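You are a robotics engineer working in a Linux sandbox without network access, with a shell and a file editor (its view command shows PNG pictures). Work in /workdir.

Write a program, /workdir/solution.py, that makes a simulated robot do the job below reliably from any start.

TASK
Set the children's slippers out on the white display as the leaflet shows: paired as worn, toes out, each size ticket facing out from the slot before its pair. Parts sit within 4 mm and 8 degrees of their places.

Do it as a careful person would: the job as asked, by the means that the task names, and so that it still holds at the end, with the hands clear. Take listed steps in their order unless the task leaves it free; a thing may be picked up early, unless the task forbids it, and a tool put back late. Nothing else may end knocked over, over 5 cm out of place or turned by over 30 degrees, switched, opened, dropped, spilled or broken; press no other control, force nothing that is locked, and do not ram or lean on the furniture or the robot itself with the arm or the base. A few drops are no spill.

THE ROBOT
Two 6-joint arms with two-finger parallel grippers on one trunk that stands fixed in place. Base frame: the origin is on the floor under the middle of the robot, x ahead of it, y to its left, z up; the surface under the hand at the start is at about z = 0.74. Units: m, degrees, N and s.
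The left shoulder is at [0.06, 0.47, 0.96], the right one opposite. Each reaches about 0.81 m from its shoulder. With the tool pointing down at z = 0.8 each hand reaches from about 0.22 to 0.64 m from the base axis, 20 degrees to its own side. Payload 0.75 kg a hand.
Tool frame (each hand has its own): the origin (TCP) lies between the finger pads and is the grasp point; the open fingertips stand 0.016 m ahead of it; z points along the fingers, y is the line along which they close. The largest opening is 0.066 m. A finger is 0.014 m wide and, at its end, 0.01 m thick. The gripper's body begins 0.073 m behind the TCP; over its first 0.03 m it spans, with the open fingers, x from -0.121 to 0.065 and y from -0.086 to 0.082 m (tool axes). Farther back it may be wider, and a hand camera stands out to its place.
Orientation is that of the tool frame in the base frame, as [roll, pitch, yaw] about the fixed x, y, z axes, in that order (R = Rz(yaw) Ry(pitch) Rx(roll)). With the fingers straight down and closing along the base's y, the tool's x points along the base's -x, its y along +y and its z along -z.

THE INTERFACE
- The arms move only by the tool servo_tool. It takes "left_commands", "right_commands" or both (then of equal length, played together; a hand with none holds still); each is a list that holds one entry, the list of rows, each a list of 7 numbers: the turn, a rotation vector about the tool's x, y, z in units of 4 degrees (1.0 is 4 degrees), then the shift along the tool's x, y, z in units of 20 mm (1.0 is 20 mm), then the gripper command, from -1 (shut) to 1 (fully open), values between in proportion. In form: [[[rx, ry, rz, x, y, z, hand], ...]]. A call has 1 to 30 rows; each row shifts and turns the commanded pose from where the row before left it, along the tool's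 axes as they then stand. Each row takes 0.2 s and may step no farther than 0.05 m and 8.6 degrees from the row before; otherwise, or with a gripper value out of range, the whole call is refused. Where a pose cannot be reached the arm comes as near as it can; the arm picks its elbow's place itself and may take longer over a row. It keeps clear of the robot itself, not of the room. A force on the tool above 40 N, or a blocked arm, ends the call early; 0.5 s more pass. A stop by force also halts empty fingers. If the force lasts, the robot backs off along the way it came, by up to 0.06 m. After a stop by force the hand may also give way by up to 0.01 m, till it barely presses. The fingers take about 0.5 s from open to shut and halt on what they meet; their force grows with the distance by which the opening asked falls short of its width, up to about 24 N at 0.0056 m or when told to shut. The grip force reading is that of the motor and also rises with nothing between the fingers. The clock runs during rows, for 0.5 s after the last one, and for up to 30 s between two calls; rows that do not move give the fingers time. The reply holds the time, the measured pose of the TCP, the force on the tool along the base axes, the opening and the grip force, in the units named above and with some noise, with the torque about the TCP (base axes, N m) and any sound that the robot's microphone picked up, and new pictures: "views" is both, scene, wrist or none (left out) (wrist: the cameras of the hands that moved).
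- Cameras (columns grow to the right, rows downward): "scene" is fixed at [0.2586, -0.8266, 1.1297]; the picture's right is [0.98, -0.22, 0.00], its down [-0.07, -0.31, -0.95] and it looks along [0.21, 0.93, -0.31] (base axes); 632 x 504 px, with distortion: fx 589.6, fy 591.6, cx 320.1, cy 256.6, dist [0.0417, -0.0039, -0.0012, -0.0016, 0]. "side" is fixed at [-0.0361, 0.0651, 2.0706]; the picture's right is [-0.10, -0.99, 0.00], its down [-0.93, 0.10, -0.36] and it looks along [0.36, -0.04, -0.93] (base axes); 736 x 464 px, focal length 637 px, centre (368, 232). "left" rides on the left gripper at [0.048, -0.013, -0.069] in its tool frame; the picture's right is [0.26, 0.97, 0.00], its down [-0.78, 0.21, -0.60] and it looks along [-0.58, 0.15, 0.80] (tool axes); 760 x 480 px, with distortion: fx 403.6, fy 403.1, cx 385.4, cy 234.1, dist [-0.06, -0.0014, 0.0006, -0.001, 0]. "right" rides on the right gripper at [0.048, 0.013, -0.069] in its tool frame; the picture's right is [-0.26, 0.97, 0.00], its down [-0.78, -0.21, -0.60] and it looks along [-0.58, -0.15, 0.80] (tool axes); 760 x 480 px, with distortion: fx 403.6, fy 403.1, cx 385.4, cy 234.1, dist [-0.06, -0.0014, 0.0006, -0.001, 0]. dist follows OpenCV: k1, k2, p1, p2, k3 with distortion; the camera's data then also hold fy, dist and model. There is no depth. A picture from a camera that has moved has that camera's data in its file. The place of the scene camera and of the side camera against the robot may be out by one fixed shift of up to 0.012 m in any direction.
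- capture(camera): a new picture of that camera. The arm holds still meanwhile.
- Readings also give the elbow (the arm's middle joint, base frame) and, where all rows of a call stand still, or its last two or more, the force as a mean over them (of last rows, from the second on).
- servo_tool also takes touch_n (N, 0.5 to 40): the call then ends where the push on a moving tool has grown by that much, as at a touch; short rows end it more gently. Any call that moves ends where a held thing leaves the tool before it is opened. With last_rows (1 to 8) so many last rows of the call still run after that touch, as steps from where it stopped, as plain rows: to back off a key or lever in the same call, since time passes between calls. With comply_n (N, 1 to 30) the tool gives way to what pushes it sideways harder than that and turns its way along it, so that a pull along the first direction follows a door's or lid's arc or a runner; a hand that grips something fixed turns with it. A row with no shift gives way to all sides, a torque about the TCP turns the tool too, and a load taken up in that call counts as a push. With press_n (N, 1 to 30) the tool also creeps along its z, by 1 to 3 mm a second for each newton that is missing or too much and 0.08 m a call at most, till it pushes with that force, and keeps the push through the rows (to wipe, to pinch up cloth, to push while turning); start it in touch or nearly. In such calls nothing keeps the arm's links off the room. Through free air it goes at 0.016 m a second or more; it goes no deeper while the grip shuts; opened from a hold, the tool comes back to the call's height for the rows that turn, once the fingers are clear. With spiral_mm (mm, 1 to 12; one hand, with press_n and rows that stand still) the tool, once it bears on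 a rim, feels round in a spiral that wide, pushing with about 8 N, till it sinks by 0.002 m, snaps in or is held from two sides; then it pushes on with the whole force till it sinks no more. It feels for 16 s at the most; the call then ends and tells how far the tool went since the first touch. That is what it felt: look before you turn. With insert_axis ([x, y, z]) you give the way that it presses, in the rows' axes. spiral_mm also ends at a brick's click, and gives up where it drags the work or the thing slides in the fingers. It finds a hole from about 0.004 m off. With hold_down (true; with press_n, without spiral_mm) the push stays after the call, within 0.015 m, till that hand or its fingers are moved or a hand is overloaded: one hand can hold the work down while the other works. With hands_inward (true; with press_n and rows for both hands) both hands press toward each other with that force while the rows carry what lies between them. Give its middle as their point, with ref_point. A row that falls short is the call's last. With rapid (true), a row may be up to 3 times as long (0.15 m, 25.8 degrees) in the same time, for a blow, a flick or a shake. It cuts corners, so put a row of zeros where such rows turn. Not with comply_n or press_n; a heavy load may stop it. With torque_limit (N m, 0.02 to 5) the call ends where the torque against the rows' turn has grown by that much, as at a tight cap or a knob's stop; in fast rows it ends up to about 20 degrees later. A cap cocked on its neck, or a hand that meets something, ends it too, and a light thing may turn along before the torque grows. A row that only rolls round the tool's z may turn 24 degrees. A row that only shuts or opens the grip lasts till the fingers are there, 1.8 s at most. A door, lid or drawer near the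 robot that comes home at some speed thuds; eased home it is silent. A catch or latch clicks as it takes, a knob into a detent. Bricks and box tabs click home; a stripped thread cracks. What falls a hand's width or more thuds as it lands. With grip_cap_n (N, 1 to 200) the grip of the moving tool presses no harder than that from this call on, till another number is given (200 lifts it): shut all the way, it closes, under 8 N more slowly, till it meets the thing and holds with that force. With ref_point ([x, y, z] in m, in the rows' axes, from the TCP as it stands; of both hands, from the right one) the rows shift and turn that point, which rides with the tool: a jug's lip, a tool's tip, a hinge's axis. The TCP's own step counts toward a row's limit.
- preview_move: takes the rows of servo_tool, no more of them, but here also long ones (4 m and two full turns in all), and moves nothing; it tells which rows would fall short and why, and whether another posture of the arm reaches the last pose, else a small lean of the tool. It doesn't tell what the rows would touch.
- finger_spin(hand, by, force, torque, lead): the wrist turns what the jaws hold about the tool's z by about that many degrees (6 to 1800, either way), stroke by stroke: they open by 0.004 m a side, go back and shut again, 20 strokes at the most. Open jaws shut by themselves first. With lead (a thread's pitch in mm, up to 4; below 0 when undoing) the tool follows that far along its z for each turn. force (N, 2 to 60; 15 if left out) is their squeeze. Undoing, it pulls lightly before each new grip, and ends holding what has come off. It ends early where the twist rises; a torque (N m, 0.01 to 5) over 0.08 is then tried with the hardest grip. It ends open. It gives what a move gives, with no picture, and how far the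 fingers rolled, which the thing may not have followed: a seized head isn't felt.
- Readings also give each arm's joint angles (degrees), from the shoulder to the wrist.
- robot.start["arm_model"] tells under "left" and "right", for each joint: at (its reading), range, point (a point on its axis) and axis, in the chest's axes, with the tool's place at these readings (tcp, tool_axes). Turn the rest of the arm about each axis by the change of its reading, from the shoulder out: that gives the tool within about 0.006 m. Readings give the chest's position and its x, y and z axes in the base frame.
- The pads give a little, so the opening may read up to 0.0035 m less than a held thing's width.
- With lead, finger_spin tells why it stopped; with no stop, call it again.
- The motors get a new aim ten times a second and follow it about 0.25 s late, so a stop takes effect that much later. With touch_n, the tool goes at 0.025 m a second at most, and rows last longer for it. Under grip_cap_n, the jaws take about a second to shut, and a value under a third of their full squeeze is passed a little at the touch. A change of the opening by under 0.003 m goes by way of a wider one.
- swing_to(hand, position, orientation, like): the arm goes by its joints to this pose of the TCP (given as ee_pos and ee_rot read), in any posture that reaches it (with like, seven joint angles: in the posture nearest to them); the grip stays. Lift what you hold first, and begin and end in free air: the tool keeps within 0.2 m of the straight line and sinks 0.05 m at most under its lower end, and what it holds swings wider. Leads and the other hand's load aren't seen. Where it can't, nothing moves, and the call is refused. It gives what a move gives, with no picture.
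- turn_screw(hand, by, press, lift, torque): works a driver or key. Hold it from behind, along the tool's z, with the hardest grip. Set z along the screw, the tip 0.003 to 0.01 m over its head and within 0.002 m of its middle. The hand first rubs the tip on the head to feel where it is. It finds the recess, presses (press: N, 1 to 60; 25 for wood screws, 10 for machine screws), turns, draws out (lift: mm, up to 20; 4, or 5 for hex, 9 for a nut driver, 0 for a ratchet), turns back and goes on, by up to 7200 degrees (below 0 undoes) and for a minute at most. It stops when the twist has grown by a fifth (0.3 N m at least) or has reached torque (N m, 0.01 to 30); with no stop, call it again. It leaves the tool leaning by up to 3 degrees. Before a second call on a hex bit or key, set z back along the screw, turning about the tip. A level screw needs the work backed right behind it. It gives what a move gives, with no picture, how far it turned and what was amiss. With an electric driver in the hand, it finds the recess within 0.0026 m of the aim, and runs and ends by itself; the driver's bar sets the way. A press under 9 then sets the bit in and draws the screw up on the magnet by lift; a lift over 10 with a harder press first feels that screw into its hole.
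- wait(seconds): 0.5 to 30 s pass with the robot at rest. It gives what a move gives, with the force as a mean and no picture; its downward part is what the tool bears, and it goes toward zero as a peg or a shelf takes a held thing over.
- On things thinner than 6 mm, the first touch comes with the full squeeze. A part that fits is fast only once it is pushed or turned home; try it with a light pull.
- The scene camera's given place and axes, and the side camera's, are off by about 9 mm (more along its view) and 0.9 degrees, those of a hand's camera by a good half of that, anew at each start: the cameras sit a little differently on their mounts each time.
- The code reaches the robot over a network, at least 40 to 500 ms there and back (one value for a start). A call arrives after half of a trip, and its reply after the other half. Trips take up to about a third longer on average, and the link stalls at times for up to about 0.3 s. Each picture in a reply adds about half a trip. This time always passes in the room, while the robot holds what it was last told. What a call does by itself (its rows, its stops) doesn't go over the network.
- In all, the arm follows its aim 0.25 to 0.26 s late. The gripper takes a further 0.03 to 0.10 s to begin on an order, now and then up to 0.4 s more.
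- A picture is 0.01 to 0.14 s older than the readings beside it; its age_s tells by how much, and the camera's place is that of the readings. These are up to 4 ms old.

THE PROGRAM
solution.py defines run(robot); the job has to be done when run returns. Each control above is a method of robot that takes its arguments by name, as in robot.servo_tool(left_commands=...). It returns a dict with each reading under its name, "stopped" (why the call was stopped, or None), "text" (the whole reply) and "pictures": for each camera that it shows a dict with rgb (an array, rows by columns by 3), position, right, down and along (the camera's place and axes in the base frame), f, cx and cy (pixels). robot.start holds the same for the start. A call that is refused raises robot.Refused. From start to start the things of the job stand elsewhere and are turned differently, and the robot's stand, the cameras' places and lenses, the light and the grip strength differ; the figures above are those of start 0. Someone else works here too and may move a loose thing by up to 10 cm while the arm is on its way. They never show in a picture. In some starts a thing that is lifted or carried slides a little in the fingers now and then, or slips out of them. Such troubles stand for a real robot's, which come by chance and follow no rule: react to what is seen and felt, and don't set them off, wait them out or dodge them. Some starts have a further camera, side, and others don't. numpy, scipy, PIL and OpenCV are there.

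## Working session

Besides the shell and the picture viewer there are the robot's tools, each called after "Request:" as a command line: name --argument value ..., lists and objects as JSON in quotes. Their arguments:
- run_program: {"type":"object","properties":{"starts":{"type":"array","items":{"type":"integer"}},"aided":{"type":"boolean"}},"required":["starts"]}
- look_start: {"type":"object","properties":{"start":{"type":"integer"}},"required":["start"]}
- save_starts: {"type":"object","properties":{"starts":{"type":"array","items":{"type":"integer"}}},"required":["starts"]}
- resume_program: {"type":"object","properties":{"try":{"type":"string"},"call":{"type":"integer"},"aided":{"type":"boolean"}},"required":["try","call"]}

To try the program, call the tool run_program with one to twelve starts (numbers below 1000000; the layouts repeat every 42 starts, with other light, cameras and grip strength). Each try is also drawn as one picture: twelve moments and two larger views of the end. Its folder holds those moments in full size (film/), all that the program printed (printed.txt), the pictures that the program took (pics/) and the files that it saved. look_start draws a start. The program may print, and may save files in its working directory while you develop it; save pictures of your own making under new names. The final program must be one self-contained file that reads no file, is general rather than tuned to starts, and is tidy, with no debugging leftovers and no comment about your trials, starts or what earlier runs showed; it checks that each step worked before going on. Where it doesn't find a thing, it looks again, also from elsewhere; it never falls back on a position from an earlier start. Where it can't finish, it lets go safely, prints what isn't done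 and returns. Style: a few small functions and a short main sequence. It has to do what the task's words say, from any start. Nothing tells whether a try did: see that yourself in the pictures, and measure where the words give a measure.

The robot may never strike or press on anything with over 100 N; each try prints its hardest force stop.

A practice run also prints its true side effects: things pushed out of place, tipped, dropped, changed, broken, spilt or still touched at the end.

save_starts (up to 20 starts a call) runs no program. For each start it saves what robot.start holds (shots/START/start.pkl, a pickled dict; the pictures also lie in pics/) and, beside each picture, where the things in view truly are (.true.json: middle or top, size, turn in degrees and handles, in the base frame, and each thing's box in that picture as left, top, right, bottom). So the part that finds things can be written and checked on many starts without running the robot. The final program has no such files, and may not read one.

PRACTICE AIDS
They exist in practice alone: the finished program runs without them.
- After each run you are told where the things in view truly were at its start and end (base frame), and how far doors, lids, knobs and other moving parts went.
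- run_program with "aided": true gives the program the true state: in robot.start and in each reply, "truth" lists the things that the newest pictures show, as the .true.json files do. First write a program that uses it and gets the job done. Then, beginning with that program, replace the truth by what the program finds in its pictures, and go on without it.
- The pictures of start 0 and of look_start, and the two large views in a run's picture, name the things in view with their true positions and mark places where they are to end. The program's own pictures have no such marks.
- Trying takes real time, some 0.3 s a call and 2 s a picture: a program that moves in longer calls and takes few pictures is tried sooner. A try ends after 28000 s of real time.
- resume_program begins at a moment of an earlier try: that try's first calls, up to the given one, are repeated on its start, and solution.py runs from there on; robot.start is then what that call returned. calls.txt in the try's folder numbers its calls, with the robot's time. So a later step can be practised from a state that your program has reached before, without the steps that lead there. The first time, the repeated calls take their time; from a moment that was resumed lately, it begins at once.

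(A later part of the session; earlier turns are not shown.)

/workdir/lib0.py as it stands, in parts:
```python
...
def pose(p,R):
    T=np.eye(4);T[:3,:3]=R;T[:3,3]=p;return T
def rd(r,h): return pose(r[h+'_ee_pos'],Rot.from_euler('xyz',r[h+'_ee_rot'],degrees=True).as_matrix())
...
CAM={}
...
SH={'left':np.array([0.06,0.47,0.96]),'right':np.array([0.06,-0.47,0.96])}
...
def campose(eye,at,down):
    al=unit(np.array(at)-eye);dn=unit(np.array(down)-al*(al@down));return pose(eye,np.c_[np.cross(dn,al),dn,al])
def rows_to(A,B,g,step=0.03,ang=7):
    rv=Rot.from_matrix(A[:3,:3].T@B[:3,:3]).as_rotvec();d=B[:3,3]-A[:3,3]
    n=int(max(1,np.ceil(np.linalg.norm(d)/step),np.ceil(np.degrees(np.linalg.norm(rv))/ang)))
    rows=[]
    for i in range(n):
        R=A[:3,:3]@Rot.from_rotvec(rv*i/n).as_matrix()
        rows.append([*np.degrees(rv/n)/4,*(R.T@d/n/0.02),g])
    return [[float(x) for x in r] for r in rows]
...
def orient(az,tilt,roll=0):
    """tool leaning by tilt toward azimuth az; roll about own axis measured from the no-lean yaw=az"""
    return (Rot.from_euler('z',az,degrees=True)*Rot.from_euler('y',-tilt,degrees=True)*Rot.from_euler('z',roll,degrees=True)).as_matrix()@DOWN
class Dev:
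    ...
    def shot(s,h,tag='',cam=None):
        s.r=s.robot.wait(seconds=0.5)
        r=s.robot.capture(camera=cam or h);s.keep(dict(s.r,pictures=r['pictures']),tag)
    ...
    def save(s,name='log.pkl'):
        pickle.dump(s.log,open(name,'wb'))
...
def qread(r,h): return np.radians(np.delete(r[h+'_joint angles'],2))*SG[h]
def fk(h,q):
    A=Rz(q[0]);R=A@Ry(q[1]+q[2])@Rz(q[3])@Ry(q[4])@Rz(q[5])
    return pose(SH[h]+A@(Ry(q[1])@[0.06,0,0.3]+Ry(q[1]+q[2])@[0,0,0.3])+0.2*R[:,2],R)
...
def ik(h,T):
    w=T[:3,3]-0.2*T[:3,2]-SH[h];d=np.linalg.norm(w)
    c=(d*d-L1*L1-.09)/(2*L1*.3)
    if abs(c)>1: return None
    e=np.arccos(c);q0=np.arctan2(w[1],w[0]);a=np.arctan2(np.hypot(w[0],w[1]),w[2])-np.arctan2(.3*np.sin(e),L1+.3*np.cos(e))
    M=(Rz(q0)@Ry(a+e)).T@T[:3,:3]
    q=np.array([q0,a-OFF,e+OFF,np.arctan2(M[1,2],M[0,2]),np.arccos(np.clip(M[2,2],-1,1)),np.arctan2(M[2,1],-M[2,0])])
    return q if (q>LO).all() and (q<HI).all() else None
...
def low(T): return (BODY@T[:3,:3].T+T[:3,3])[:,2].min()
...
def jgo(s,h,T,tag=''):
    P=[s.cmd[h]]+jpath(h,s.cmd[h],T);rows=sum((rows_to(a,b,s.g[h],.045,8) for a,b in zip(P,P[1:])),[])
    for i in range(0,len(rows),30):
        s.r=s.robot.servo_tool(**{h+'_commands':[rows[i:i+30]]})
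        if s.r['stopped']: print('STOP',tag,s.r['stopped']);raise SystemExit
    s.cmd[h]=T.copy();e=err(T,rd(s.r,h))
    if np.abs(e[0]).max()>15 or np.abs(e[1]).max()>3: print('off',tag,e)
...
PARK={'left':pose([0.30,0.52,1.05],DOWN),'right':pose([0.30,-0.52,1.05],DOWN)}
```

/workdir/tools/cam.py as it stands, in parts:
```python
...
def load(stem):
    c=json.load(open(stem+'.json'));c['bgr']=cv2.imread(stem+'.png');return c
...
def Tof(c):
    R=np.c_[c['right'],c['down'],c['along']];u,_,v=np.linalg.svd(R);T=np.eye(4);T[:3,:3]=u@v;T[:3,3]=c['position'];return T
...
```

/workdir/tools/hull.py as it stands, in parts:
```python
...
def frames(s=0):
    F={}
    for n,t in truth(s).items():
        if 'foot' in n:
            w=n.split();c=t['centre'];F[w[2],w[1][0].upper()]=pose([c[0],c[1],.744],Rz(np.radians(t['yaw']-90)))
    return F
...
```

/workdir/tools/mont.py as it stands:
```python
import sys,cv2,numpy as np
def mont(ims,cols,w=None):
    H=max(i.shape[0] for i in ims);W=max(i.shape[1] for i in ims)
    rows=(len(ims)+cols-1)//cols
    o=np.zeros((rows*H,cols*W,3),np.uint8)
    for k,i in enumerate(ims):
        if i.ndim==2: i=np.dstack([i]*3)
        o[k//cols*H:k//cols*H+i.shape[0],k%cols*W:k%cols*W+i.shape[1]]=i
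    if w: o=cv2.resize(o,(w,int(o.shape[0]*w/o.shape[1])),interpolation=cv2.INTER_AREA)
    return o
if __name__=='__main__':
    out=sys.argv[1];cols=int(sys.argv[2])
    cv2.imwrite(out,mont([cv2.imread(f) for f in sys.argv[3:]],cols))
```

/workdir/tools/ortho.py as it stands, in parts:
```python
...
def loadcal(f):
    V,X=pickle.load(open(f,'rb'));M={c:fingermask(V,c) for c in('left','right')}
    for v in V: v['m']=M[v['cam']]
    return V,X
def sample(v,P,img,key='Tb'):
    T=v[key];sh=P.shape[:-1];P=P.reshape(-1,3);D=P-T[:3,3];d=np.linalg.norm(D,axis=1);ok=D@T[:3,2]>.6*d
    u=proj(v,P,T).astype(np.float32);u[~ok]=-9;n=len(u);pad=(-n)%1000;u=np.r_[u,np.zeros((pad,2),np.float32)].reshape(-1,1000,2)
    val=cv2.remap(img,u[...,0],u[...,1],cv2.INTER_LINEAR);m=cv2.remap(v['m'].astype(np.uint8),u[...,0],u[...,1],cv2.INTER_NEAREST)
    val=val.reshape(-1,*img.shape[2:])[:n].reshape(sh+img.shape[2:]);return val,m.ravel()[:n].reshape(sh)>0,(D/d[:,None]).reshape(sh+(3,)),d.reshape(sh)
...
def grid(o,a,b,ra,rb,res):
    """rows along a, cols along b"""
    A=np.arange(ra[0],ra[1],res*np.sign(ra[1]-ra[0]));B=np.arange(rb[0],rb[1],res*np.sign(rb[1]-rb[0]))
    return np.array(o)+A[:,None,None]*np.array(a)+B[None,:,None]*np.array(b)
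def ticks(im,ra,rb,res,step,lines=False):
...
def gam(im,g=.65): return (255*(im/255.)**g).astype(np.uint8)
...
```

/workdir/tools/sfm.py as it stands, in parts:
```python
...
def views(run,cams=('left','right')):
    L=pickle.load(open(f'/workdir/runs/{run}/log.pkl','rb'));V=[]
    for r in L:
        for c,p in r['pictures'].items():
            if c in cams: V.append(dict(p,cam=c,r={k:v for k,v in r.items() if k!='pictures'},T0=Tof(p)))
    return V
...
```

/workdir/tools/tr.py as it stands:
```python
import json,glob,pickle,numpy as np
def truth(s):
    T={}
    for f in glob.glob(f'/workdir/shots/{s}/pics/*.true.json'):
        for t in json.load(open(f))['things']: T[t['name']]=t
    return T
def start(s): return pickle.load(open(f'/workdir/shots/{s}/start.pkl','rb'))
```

View /workdir/v/a.png

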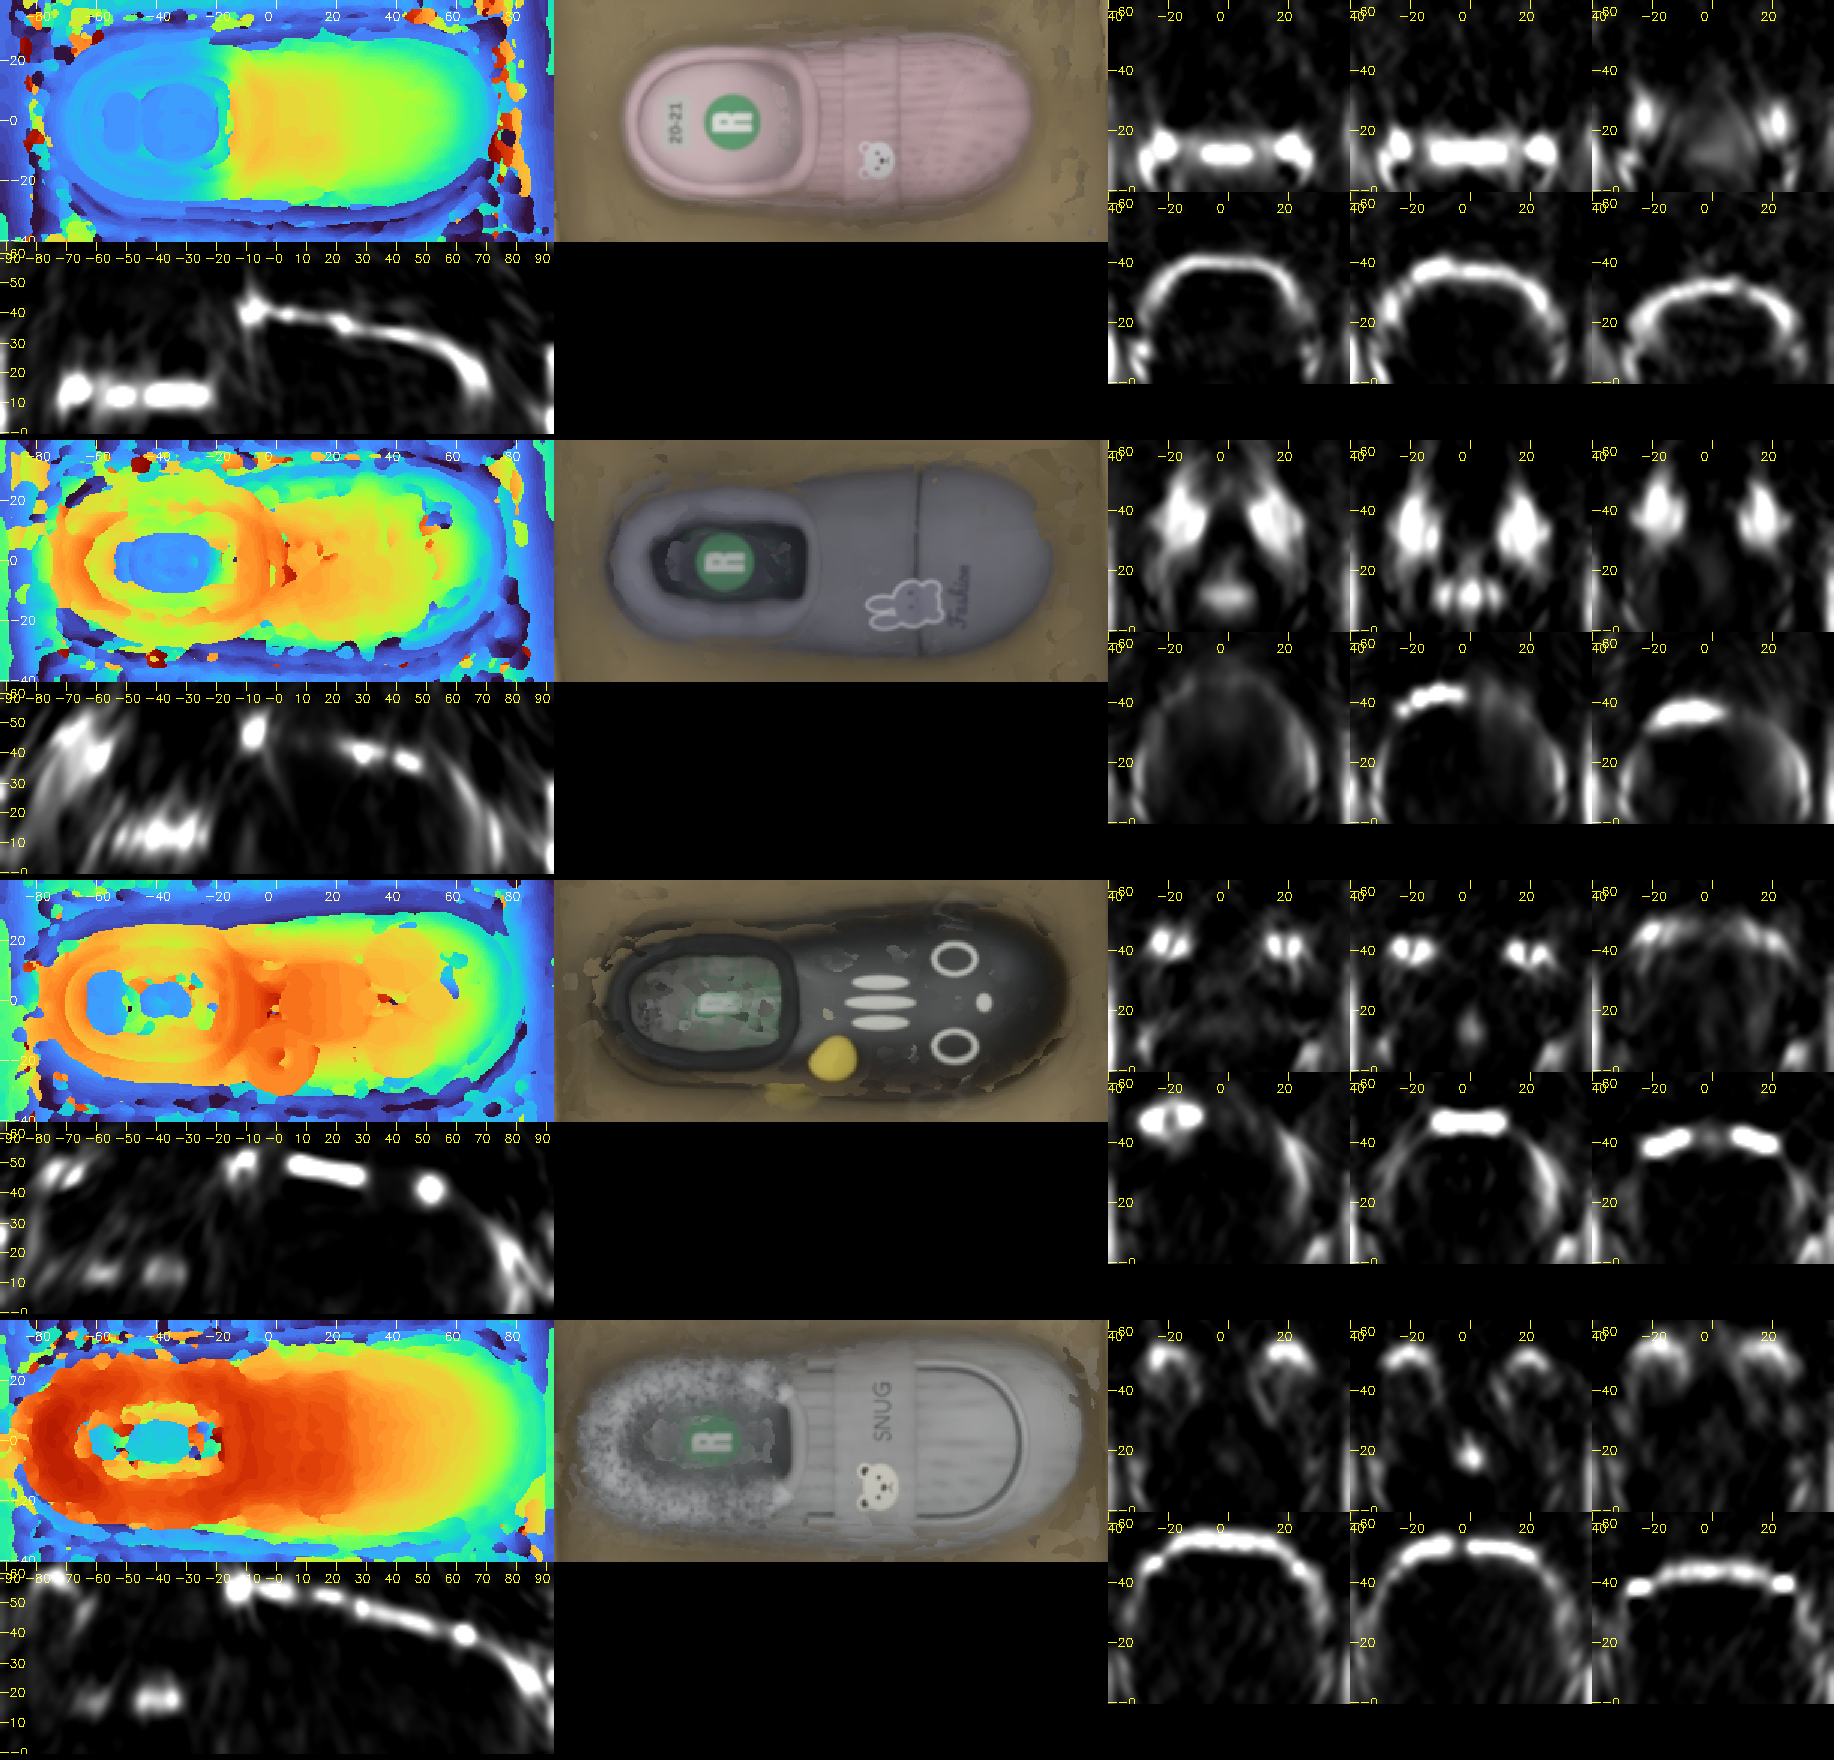

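```bash
cd /workdir
python3 - <<'E'
import sys;sys.path.insert(0,'tools')
from ortho import *
from tr import *
from scipy.optimize import minimize
out=[];ims=[]
for s in range(42):
    v=start(s)['pictures']['side'];v['Tb']=Tof(v);v['m']=np.ones(v['rgb'].shape[:2],bool)
    ra,rb=(.85,.25),(.6,-.6);res=.002
    val,m,_,_=sample(v,grid([0,0,.77],[1,0,0],[0,1,0],ra,rb,res),v['rgb']);f=val.astype(np.float32)
    w=f.min(2);t=np.percentile(w,92);w=np.where(w>.75*t,1.,np.where(f.max(2)<.45*t,0.2,-1)).astype(np.float32)
    best=(-1e9,)
    for a in np.arange(-8,8.1,.5):
        K=np.zeros((180,380),np.float32);cv2.fillConvexPoly(K,np.int32(cv2.boxPoints(((190,90),(335,108),-a))),-1);cv2.fillConvexPoly(K,np.int32(cv2.boxPoints(((190,90),(318,92),-a))),1)
        r=cv2.matchTemplate(w,K,cv2.TM_CCORR);i,j=np.unravel_index(r.argmax(),r.shape)
        if r.max()>best[0]: best=(r.max(),.85-(i+90)*res,.6-(j+190)*res,a)
    T=truth(s);c=np.mean([t['centre'] for n,t in T.items() if 'foot' in n],0)
    x,y,a=best[1:];out.append((x,y,a))
    lanes=[(x-v*np.sin(np.radians(a)),y+v) for b in(.237,.079,-.079,-.237) for v in (b+.0375,b-.0375)]
    r=[min(np.hypot(p-.06,q-.47),np.hypot(p-.06,q+.47)) for p,q in lanes]
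    print(s,'%.3f %.3f %.1f'%best[1:],'rel %.3f %.3f'%(x-c[0],y-c[1]),np.int32(np.array(r)*1000))
np.save('disp.npy',out)
E
cat lib0.py > solution.py; cat >> solution.py <<'E'
def run(robot):
    d=Dev(robot)
    d.jgo('left',PARK['left'])
    c=np.array([0.42,-0.03,0.95]);ims=[]
    for g in (1,-1):
      for roll,tilt in ((0,0),(45,0),(90,0),(135,0),(-45,0),(-90,0),(-135,0),(170,0))[:8 if g>0 else 3]:
        d.g['right']=g;d.jgo('right',pose(c,orient(50,tilt,roll)))
        for eye in ([0.30,0.22,0.97],[0.45,0.24,0.93])[:2 if g>0 else 1]:
            C=campose(np.array(eye),c+[0,0,0.06],np.array([0,0,1.]));C[:3,:3]=C[:3,:3]@Rot.from_euler('x',-6,degrees=True).as_matrix();T=C@np.linalg.inv(CAM['left'])
            d.jgo('left',T);d.shot('left','grip')
    d.save()
E
python3 - <<'E'
exec(open('/workdir/lib0.py').read())
c=np.array([0.42,-0.03,0.95])
for eye in ([0.30,0.22,0.97],[0.45,0.24,0.93]):
    C=campose(np.array(eye),c+[0,0,0.06],np.array([0,0,1.]));C[:3,:3]=C[:3,:3]@Rot.from_euler('x',-6,degrees=True).as_matrix();T=C@np.linalg.inv(CAM['left']);print(np.degrees(ik('left',T)),T[:3,3],low(T))
print(ik('right',pose(c,orient(50,0,170))))
E
```

```text
0 0.592 0.072 0.5 rel 0.204 0.072 [543 566 600 640 690 682 634 597]
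1 0.618 0.020 -1.0 rel 0.236 0.057 [589 614 651 692 715 669 626 593]
2 0.584 0.084 -1.0 rel 0.208 0.082 [540 559 591 627 675 681 629 589]
3 0.594 0.078 -0.5 rel 0.207 0.079 [549 569 601 639 687 685 636 597]
4 0.604 0.094 -1.5 rel 0.229 0.070 [560 576 605 639 684 702 650 609]
5 0.606 0.040 0.0 rel 0.229 0.066 [567 592 629 670 719 673 628 594]
6 0.592 -0.016 0.0 rel 0.206 0.059 [572 604 647 693 673 630 589 561]
7 0.638 0.124 0.0 rel 0.211 0.065 [582 596 621 653 695 740 699 660]
8 0.598 0.024 0.0 rel 0.223 0.060 [564 591 630 673 702 657 613 581]
9 0.598 0.084 0.0 rel 0.222 0.088 [549 569 601 638 687 693 644 606]
10 0.608 0.128 0.0 rel 0.239 0.085 [552 566 592 624 668 714 677 636]
11 0.604 0.072 0.0 rel 0.238 0.049 [557 579 612 650 699 690 642 606]
12 0.602 0.064 -0.5 rel 0.210 0.063 [560 581 615 653 702 683 635 598]
13 0.614 0.074 -0.5 rel 0.221 0.078 [569 589 621 658 705 698 650 613]
14 0.596 0.086 -1.0 rel 0.207 0.086 [551 570 600 636 683 691 640 601]
15 0.606 -0.040 0.0 rel 0.238 0.056 [594 628 673 719 670 629 592 567]
16 0.598 0.068 -1.0 rel 0.216 0.042 [557 578 610 648 696 681 632 594]
17 0.604 0.084 0.0 rel 0.233 0.080 [555 575 607 643 691 698 649 611]
18 0.580 0.068 0.0 rel 0.198 0.067 [535 558 593 632 683 669 620 582]
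19 0.616 0.032 0.0 rel 0.243 0.084 [579 604 642 682 721 676 632 600]
20 0.612 0.122 0.0 rel 0.230 0.078 [556 571 598 631 675 721 677 636]
21 0.646 0.126 -0.5 rel 0.207 0.062 [592 605 629 659 701 744 706 666]
22 0.592 0.070 0.0 rel 0.222 0.054 [546 568 602 641 691 679 631 594]
23 0.582 -0.018 0.0 rel 0.202 0.064 [563 596 640 686 664 620 579 551]
24 0.596 0.066 0.0 rel 0.210 0.042 [551 573 608 647 696 680 632 596]
25 0.600 0.134 0.0 rel 0.223 0.080 [543 556 582 615 658 704 674 632]
26 0.592 0.068 -1.0 rel 0.206 0.066 [551 572 605 643 692 677 627 589]
27 0.650 0.070 0.0 rel 0.236 0.065 [603 623 654 690 736 726 681 646]
28 0.590 0.092 0.0 rel 0.220 0.087 [540 559 591 627 675 692 642 602]
29 0.608 0.038 0.5 rel 0.227 0.073 [567 593 631 672 719 674 630 597]
30 0.616 0.082 -0.5 rel 0.241 0.077 [569 588 619 655 702 705 656 619]
31 0.612 0.022 0.0 rel 0.219 0.072 [578 605 643 685 712 667 624 593]
32 0.614 0.010 0.0 rel 0.244 0.064 [584 612 651 694 706 662 620 590]
33 0.604 0.084 1.0 rel 0.222 0.069 [550 571 605 643 692 699 652 615]
34 0.608 0.074 0.0 rel 0.232 0.075 [561 582 615 652 701 695 647 610]
35 0.602 0.078 0.5 rel 0.226 0.058 [552 573 607 645 694 693 645 609]
36 0.658 0.088 -0.5 rel 0.222 0.081 [609 626 655 688 732 742 695 659]
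37 0.588 0.064 -1.0 rel 0.205 0.053 [548 570 603 642 691 671 622 584]
38 0.600 0.090 -0.5 rel 0.211 0.073 [552 571 601 637 684 697 647 608]
39 0.590 0.088 0.0 rel 0.219 0.088 [540 560 592 629 678 689 639 601]
40 0.586 0.198 -0.5 rel 0.199 0.105 [528 532 549 574 612 653 703 654]
41 0.598 0.128 0.0 rel 0.228 0.058 [542 556 583 616 660 706 669 627]
[ -38.6984011    -6.23190665  138.12637554 -125.27817639   29.64720963
  154.22567271] [0.33567923 0.14566828 0.99087554] 0.9385999728570819
[-15.8970161   26.7689441  103.05966482 -85.53498461  74.26210156
 143.13600847] [0.44131673 0.16185059 0.96242331] 0.8965240740664784
[ 0.88506682  0.9054224   0.49117708  0.          1.74499317 -2.95465754]
```

Request:
run_program --starts '[0]'

```text
start 0: the program ran to its end; ended at 181 s after 74 calls; force stops 0; side effects: none; picture: runs/009_start0/film.png
truly, at the start (base frame, m): small right-foot pink mule middle [0.387, 0.242, 0.765], turned -95.0 degrees; small left-foot pink mule middle [0.388, -0.049, 0.765], turned 96.0 degrees; pink size ticket middle [0.597, -0.337, 0.767], turned -90.0 degrees; small right-foot purple rabbit slipper middle [0.388, -0.242, 0.768], turned 85.0 degrees; small left-foot purple rabbit slipper middle [0.387, 0.049, 0.768], turned -86.0 degrees; purple size ticket middle [0.525, -0.338, 0.767], turned -90.0 degrees; small right-foot black cat slipper middle [0.388, -0.146, 0.769], turned -93.0 degrees; small left-foot black cat slipper middle [0.387, 0.339, 0.77], turned 94.0 degrees; black size ticket middle [0.633, -0.337, 0.767], turned -90.0 degrees; small right-foot grey bear slipper middle [0.387, 0.146, 0.773], turned 88.0 degrees; small left-foot grey bear slipper middle [0.388, -0.339, 0.773], turned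 -88.0 degrees; grey size ticket middle [0.561, -0.338, 0.767], turned -90.0 degrees; long carton tray middle [0.387, 0.0, 0.753], turned -90.0 degrees; ticket holder middle [0.579, -0.338, 0.75], turned -90.0 degrees
truly, at the end (base frame, m): small right-foot pink mule middle [0.387, 0.242, 0.765], turned -95.0 degrees; small left-foot pink mule middle [0.388, -0.049, 0.765], turned 96.0 degrees; pink size ticket middle [0.597, -0.337, 0.767], turned -90.0 degrees; small right-foot purple rabbit slipper middle [0.388, -0.242, 0.768], turned 85.0 degrees; small left-foot purple rabbit slipper middle [0.387, 0.049, 0.768], turned -86.0 degrees; purple size ticket middle [0.525, -0.338, 0.767], turned -90.0 degrees; small right-foot black cat slipper middle [0.388, -0.146, 0.769], turned -93.0 degrees; small left-foot black cat slipper middle [0.387, 0.339, 0.77], turned 94.0 degrees; black size ticket middle [0.633, -0.337, 0.767], turned -90.0 degrees; small right-foot grey bear slipper middle [0.387, 0.146, 0.773], turned 88.0 degrees; small left-foot grey bear slipper middle [0.388, -0.339, 0.773], turned -88.0 degrees; grey size ticket middle [0.561, -0.338, 0.767], turned -90.0 degrees; long carton tray middle [0.387, 0.0, 0.753], turned -90.0 degrees; ticket holder middle [0.579, -0.338, 0.75], turned -90.0 degrees; red-dot baby slipper middle [0.36, 0.475, 0.756], turned -87.0 degrees; slipper leaflet middle [0.834, 0.046, 0.873], turned -93.0 degrees
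truly, parts that move: pink gift box right inner wall turns from 90 (shut) to 0 (open) degrees: 0 at the start, 0 to 0 on the way, 0 at the end; pink gift box right front ear turns from 90 (shut) to 0 (open) degrees: -0 at the start, -0 to -0 on the way, -0 at the end
```

```bash
cd /workdir
python3 - <<'E'
import sys;sys.path.insert(0,'tools')
from ortho import *
from kin import *
from sfm import views
V,X=loadcal('cal_007.pkl')
v0=[v for v in V if v['cam']=='left'][0];off={'right':np.radians([0.85,0.18,-0.4,-0.81,-0.16,2.33]),'left':np.radians([0.79,-0.14,0.42,-0.63,1.94,-1.03])}
W=[v for v in views('009_start0') if v['r']['tag']=='grip'];ims=[]
for k in (0,1,4,5,12,16,18):
    v=W[k];T={h:fk(h,qread(v['r'],h)+off[h]) for h in SH};v['Tb']=np.linalg.inv(T['right'])@T['left']@v0['mount'];v['m']=v0['m']
    e=v['Tb'][:3,3];ax=[0,1,0] if abs(e[0])>abs(e[1]) else [1,0,0];print(k,e.round(3))
    ra,rb=(-.16,.025),(-.13,.10);val,m,_,_=sample(v,grid([0,0,0],[0,0,1],ax,ra,rb,.0004),v['rgb'])
    ims.append(ticks(gam(val[...,::-1],.5),ra,rb,.0004,.02,True))
cv2.imwrite('v/a.png',mont(ims[:6],3))
E
```

```text
0 [-0.107  0.254 -0.018]
1 [-0.224  0.161  0.027]
4 [-0.255 -0.109 -0.025]
5 [-0.159 -0.225  0.016]
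12 [ 0.26  -0.1   -0.029]
16 [-0.113  0.254 -0.014]
18 [-0.258 -0.11  -0.017]
```

View /workdir/v/a.png

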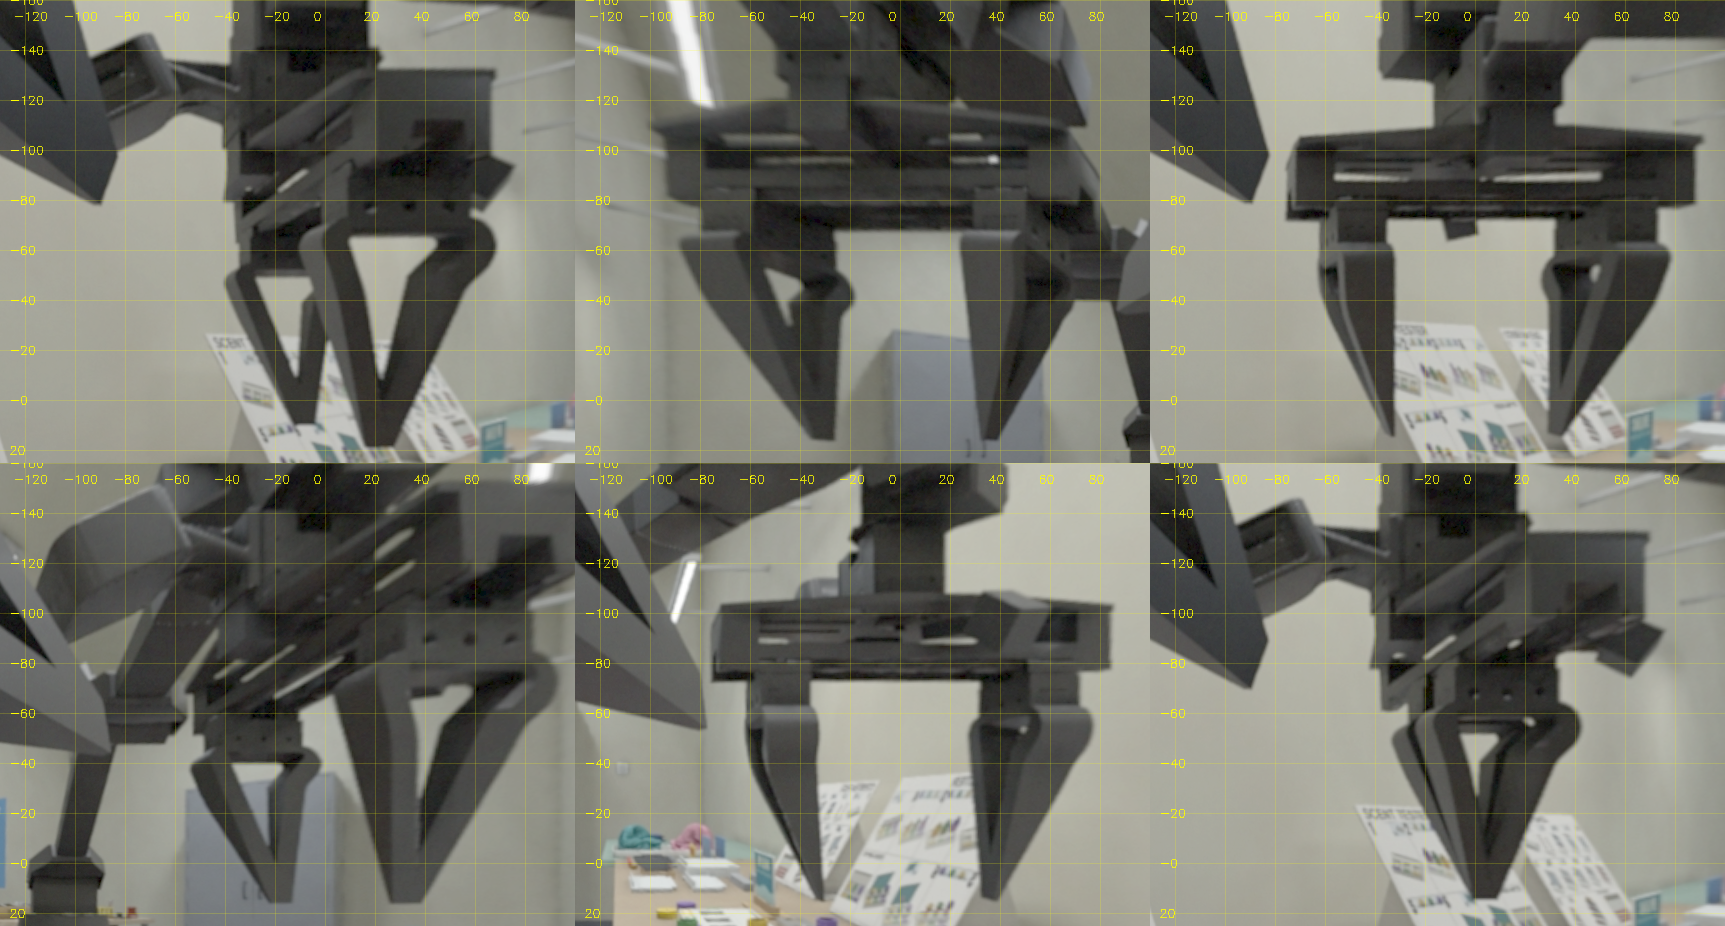

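```bash
cd /workdir
cat lib0.py > solution.py; cat >> solution.py <<'E'
def run(robot):
    d=Dev(robot);Q0={'right':ik('right',pose([0.6,-0.12,0.93],orient(10,30))),'left':ik('left',pose([0.38,0.3,0.9],orient(0,0)))}
    for h in SH: d.jgo(h,fk(h,Q0[h]))
    out=[]
    seq=list(np.arange(0,2.5,.25))+list(np.arange(2.5,-2.5,-.25))+list(np.arange(-2.5,1.01,.25))+[1]*8+[-1]*8+[1,1,0,0,0]
    for a in seq:
        k={}
        for h in SH:
            T=fk(h,Q0[h]+np.radians(a)*np.array([1,1,-1,1,1,1]));k[h+'_commands']=[rows_to(d.cmd[h],T,1,.05,8.5)];d.cmd[h]=T
        r=robot.servo_tool(**k);out.append((a,r))
    pickle.dump((Q0,out),open('fr.pkl','wb'))
E
```

```text
(no output)
```

Request:
run_program --starts '[0,7]'

```text
start 0: the program ran to its end; ended at 78 s after 68 calls; force stops 0; side effects: none; picture: runs/010_start0/film.png
truly, at the start (base frame, m): small right-foot pink mule middle [0.387, 0.242, 0.765], turned -95.0 degrees; small left-foot pink mule middle [0.388, -0.049, 0.765], turned 96.0 degrees; pink size ticket middle [0.597, -0.337, 0.767], turned -90.0 degrees; small right-foot purple rabbit slipper middle [0.388, -0.242, 0.768], turned 85.0 degrees; small left-foot purple rabbit slipper middle [0.387, 0.049, 0.768], turned -86.0 degrees; purple size ticket middle [0.525, -0.338, 0.767], turned -90.0 degrees; small right-foot black cat slipper middle [0.388, -0.146, 0.769], turned -93.0 degrees; small left-foot black cat slipper middle [0.387, 0.339, 0.77], turned 94.0 degrees; black size ticket middle [0.633, -0.337, 0.767], turned -90.0 degrees; small right-foot grey bear slipper middle [0.387, 0.146, 0.773], turned 88.0 degrees; small left-foot grey bear slipper middle [0.388, -0.339, 0.773], turned -88.0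 degrees; grey size ticket middle [0.561, -0.338, 0.767], turned -90.0 degrees; long carton tray middle [0.387, 0.0, 0.753], turned -90.0 degrees; ticket holder middle [0.579, -0.338, 0.75], turned -90.0 degrees
truly, at the end (base frame, m): small right-foot pink mule middle [0.387, 0.242, 0.765], turned -95.0 degrees; small left-foot pink mule middle [0.388, -0.049, 0.765], turned 96.0 degrees; pink size ticket middle [0.597, -0.337, 0.767], turned -90.0 degrees; small right-foot purple rabbit slipper middle [0.388, -0.242, 0.768], turned 85.0 degrees; small left-foot purple rabbit slipper middle [0.387, 0.049, 0.768], turned -86.0 degrees; purple size ticket middle [0.525, -0.338, 0.767], turned -90.0 degrees; small right-foot black cat slipper middle [0.388, -0.146, 0.769], turned -93.0 degrees; small left-foot black cat slipper middle [0.387, 0.339, 0.77], turned 94.0 degrees; black size ticket middle [0.633, -0.337, 0.767], turned -90.0 degrees; small right-foot grey bear slipper middle [0.387, 0.146, 0.773], turned 88.0 degrees; small left-foot grey bear slipper middle [0.388, -0.339, 0.773], turned -88.0 degrees; grey size ticket middle [0.561, -0.338, 0.767], turned -90.0 degrees; red-dot baby slipper middle [0.36, 0.475, 0.756], turned -87.0 degrees; ticket holder middle [0.579, -0.338, 0.75], turned -90.0 degrees; pink gift box right inner wall middle [0.403, 0.559, 0.741], turned to 0.0 degrees (shut 90.0, open 0.0); slipper leaflet middle [0.834, 0.046, 0.873], turned -93.0 degrees
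truly, parts that move: pink gift box right inner wall turns from 90 (shut) to 0 (open) degrees: 0 at the start, 0 to 0 on the way, 0 at the end; pink gift box right wall top turns from 90 (shut) to 0 (open) degrees: 0 at the start, 0 to 0 on the way, 0 at the end

start 7: the program ran to its end; ended at 68 s after 68 calls; force stops 0; side effects: none; picture: runs/010_start7/film.png
truly, at the start (base frame, m): small right-foot pink mule middle [0.431, 0.302, 0.765], turned -96.0 degrees; small left-foot pink mule middle [0.428, 0.011, 0.765], turned 95.0 degrees; pink size ticket middle [0.645, -0.292, 0.767], turned -101.0 degrees; small right-foot purple rabbit slipper middle [0.426, -0.182, 0.768], turned 84.0 degrees; small left-foot purple rabbit slipper middle [0.429, 0.109, 0.768], turned -87.0 degrees; purple size ticket middle [0.574, -0.277, 0.767], turned -101.0 degrees; small right-foot black cat slipper middle [0.427, -0.086, 0.769], turned -94.0 degrees; small left-foot black cat slipper middle [0.419, 0.391, 0.77], turned 88.0 degrees; black size ticket middle [0.68, -0.299, 0.767], turned -101.0 degrees; small right-foot grey bear slipper middle [0.43, 0.206, 0.773], turned 87.0 degrees; small left-foot grey bear slipper middle [0.425, -0.279, 0.773], turned -89.0 degrees; grey size ticket middle [0.61, -0.284, 0.767], turned -101.0 degrees; long carton tray middle [0.428, 0.06, 0.753], turned -91.0 degrees; red-dot baby slipper middle [0.41, 0.525, 0.756], turned -87.0 degrees; ticket holder middle [0.627, -0.288, 0.75], turned -101.0 degrees; pink gift box right inner wall middle [0.453, 0.609, 0.741], turned to 0.0 degrees (shut 90.0, open 0.0)
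truly, at the end (base frame, m): small right-foot pink mule middle [0.431, 0.302, 0.765], turned -96.0 degrees; small left-foot pink mule middle [0.428, 0.011, 0.765], turned 95.0 degrees; pink size ticket middle [0.645, -0.292, 0.767], turned -101.0 degrees; small right-foot purple rabbit slipper middle [0.426, -0.182, 0.768], turned 84.0 degrees; small left-foot purple rabbit slipper middle [0.429, 0.109, 0.768], turned -87.0 degrees; purple size ticket middle [0.574, -0.277, 0.767], turned -101.0 degrees; small right-foot black cat slipper middle [0.427, -0.086, 0.769], turned -94.0 degrees; small left-foot black cat slipper middle [0.419, 0.391, 0.77], turned 88.0 degrees; black size ticket middle [0.68, -0.299, 0.767], turned -101.0 degrees; small right-foot grey bear slipper middle [0.43, 0.206, 0.773], turned 87.0 degrees; small left-foot grey bear slipper middle [0.425, -0.279, 0.773], turned -89.0 degrees; grey size ticket middle [0.61, -0.284, 0.767], turned -101.0 degrees; ticket holder middle [0.627, -0.288, 0.75], turned -101.0 degrees; red-dot baby slipper middle [0.41, 0.525, 0.756], turned -87.0 degrees; long carton tray middle [0.428, 0.06, 0.753], turned -91.0 degrees; pink gift box right inner wall middle [0.453, 0.609, 0.741], turned to 0.0 degrees (shut 90.0, open 0.0)
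truly, parts that move: pink gift box right inner wall turns from 90 (shut) to 0 (open) degrees: 0 at the start, 0 to 0 on the way, 0 at the end; pink gift box right wall top turns from 90 (shut) to 0 (open) degrees: 0 at the start, 0 to 0 on the way, 0 at the end
```

```bash
cd /workdir; python3 - <<'E'
exec(open('lib0.py').read())
import glob
im=np.full((4*260,6*300,3),255,np.uint8)
for n,f in enumerate(sorted(glob.glob('runs/01[01]*/fr.pkl'))):
    Q0,out=pickle.load(open(f,'rb'))
    for m,h in enumerate(SH):
        E=np.array([np.degrees(ik(h,rd(r,h))-Q0[h])-a*np.array([1,1,-1,1,1,1]) for a,r in out]);y0=(2*n+m)*260+130
        for j in range(6):
            for g in(-1,0,1): cv2.line(im,(j*300,y0+g*60),(j*300+280,y0+g*60),(180,180,180))
            cv2.polylines(im,[np.int32(np.c_[j*300+np.arange(len(E))*4.2,y0-E[:,j]*60])],False,(200,0,0))
            cv2.polylines(im,[np.int32(np.c_[j*300+np.arange(len(E))*4.2,y0-np.array([a for a,r in out])*[1,1,-1,1,1,1][j]*30])],False,(0,160,0))
        print(f,h,np.round(np.array([r[h+'_ft_force'] for a,r in out])[[9,28,44,52,60]],0).tolist(),out[-1][1]['time_s'])
cv2.imwrite('v/a.png',im)
E
```

```text
runs/010_start0/fr.pkl left [[-6.0, 3.0, -0.0], [5.0, -2.0, -1.0], [-6.0, 3.0, -0.0], [-2.0, 2.0, 0.0], [4.0, -2.0, -2.0]] 77.6
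runs/010_start0/fr.pkl right [[-11.0, -9.0, -0.0], [9.0, 6.0, -2.0], [1.0, 0.0, 2.0], [-1.0, -1.0, 1.0], [10.0, 7.0, -1.0]] 77.6
runs/010_start7/fr.pkl left [[-4.0, 2.0, -0.0], [7.0, -3.0, -1.0], [-5.0, 3.0, -1.0], [-4.0, 1.0, -0.0], [5.0, -3.0, -1.0]] 67.6
runs/010_start7/fr.pkl right [[-10.0, -8.0, -1.0], [12.0, 9.0, -0.0], [-9.0, -8.0, -1.0], [-6.0, -5.0, 0.0], [7.0, 5.0, -1.0]] 67.6
```

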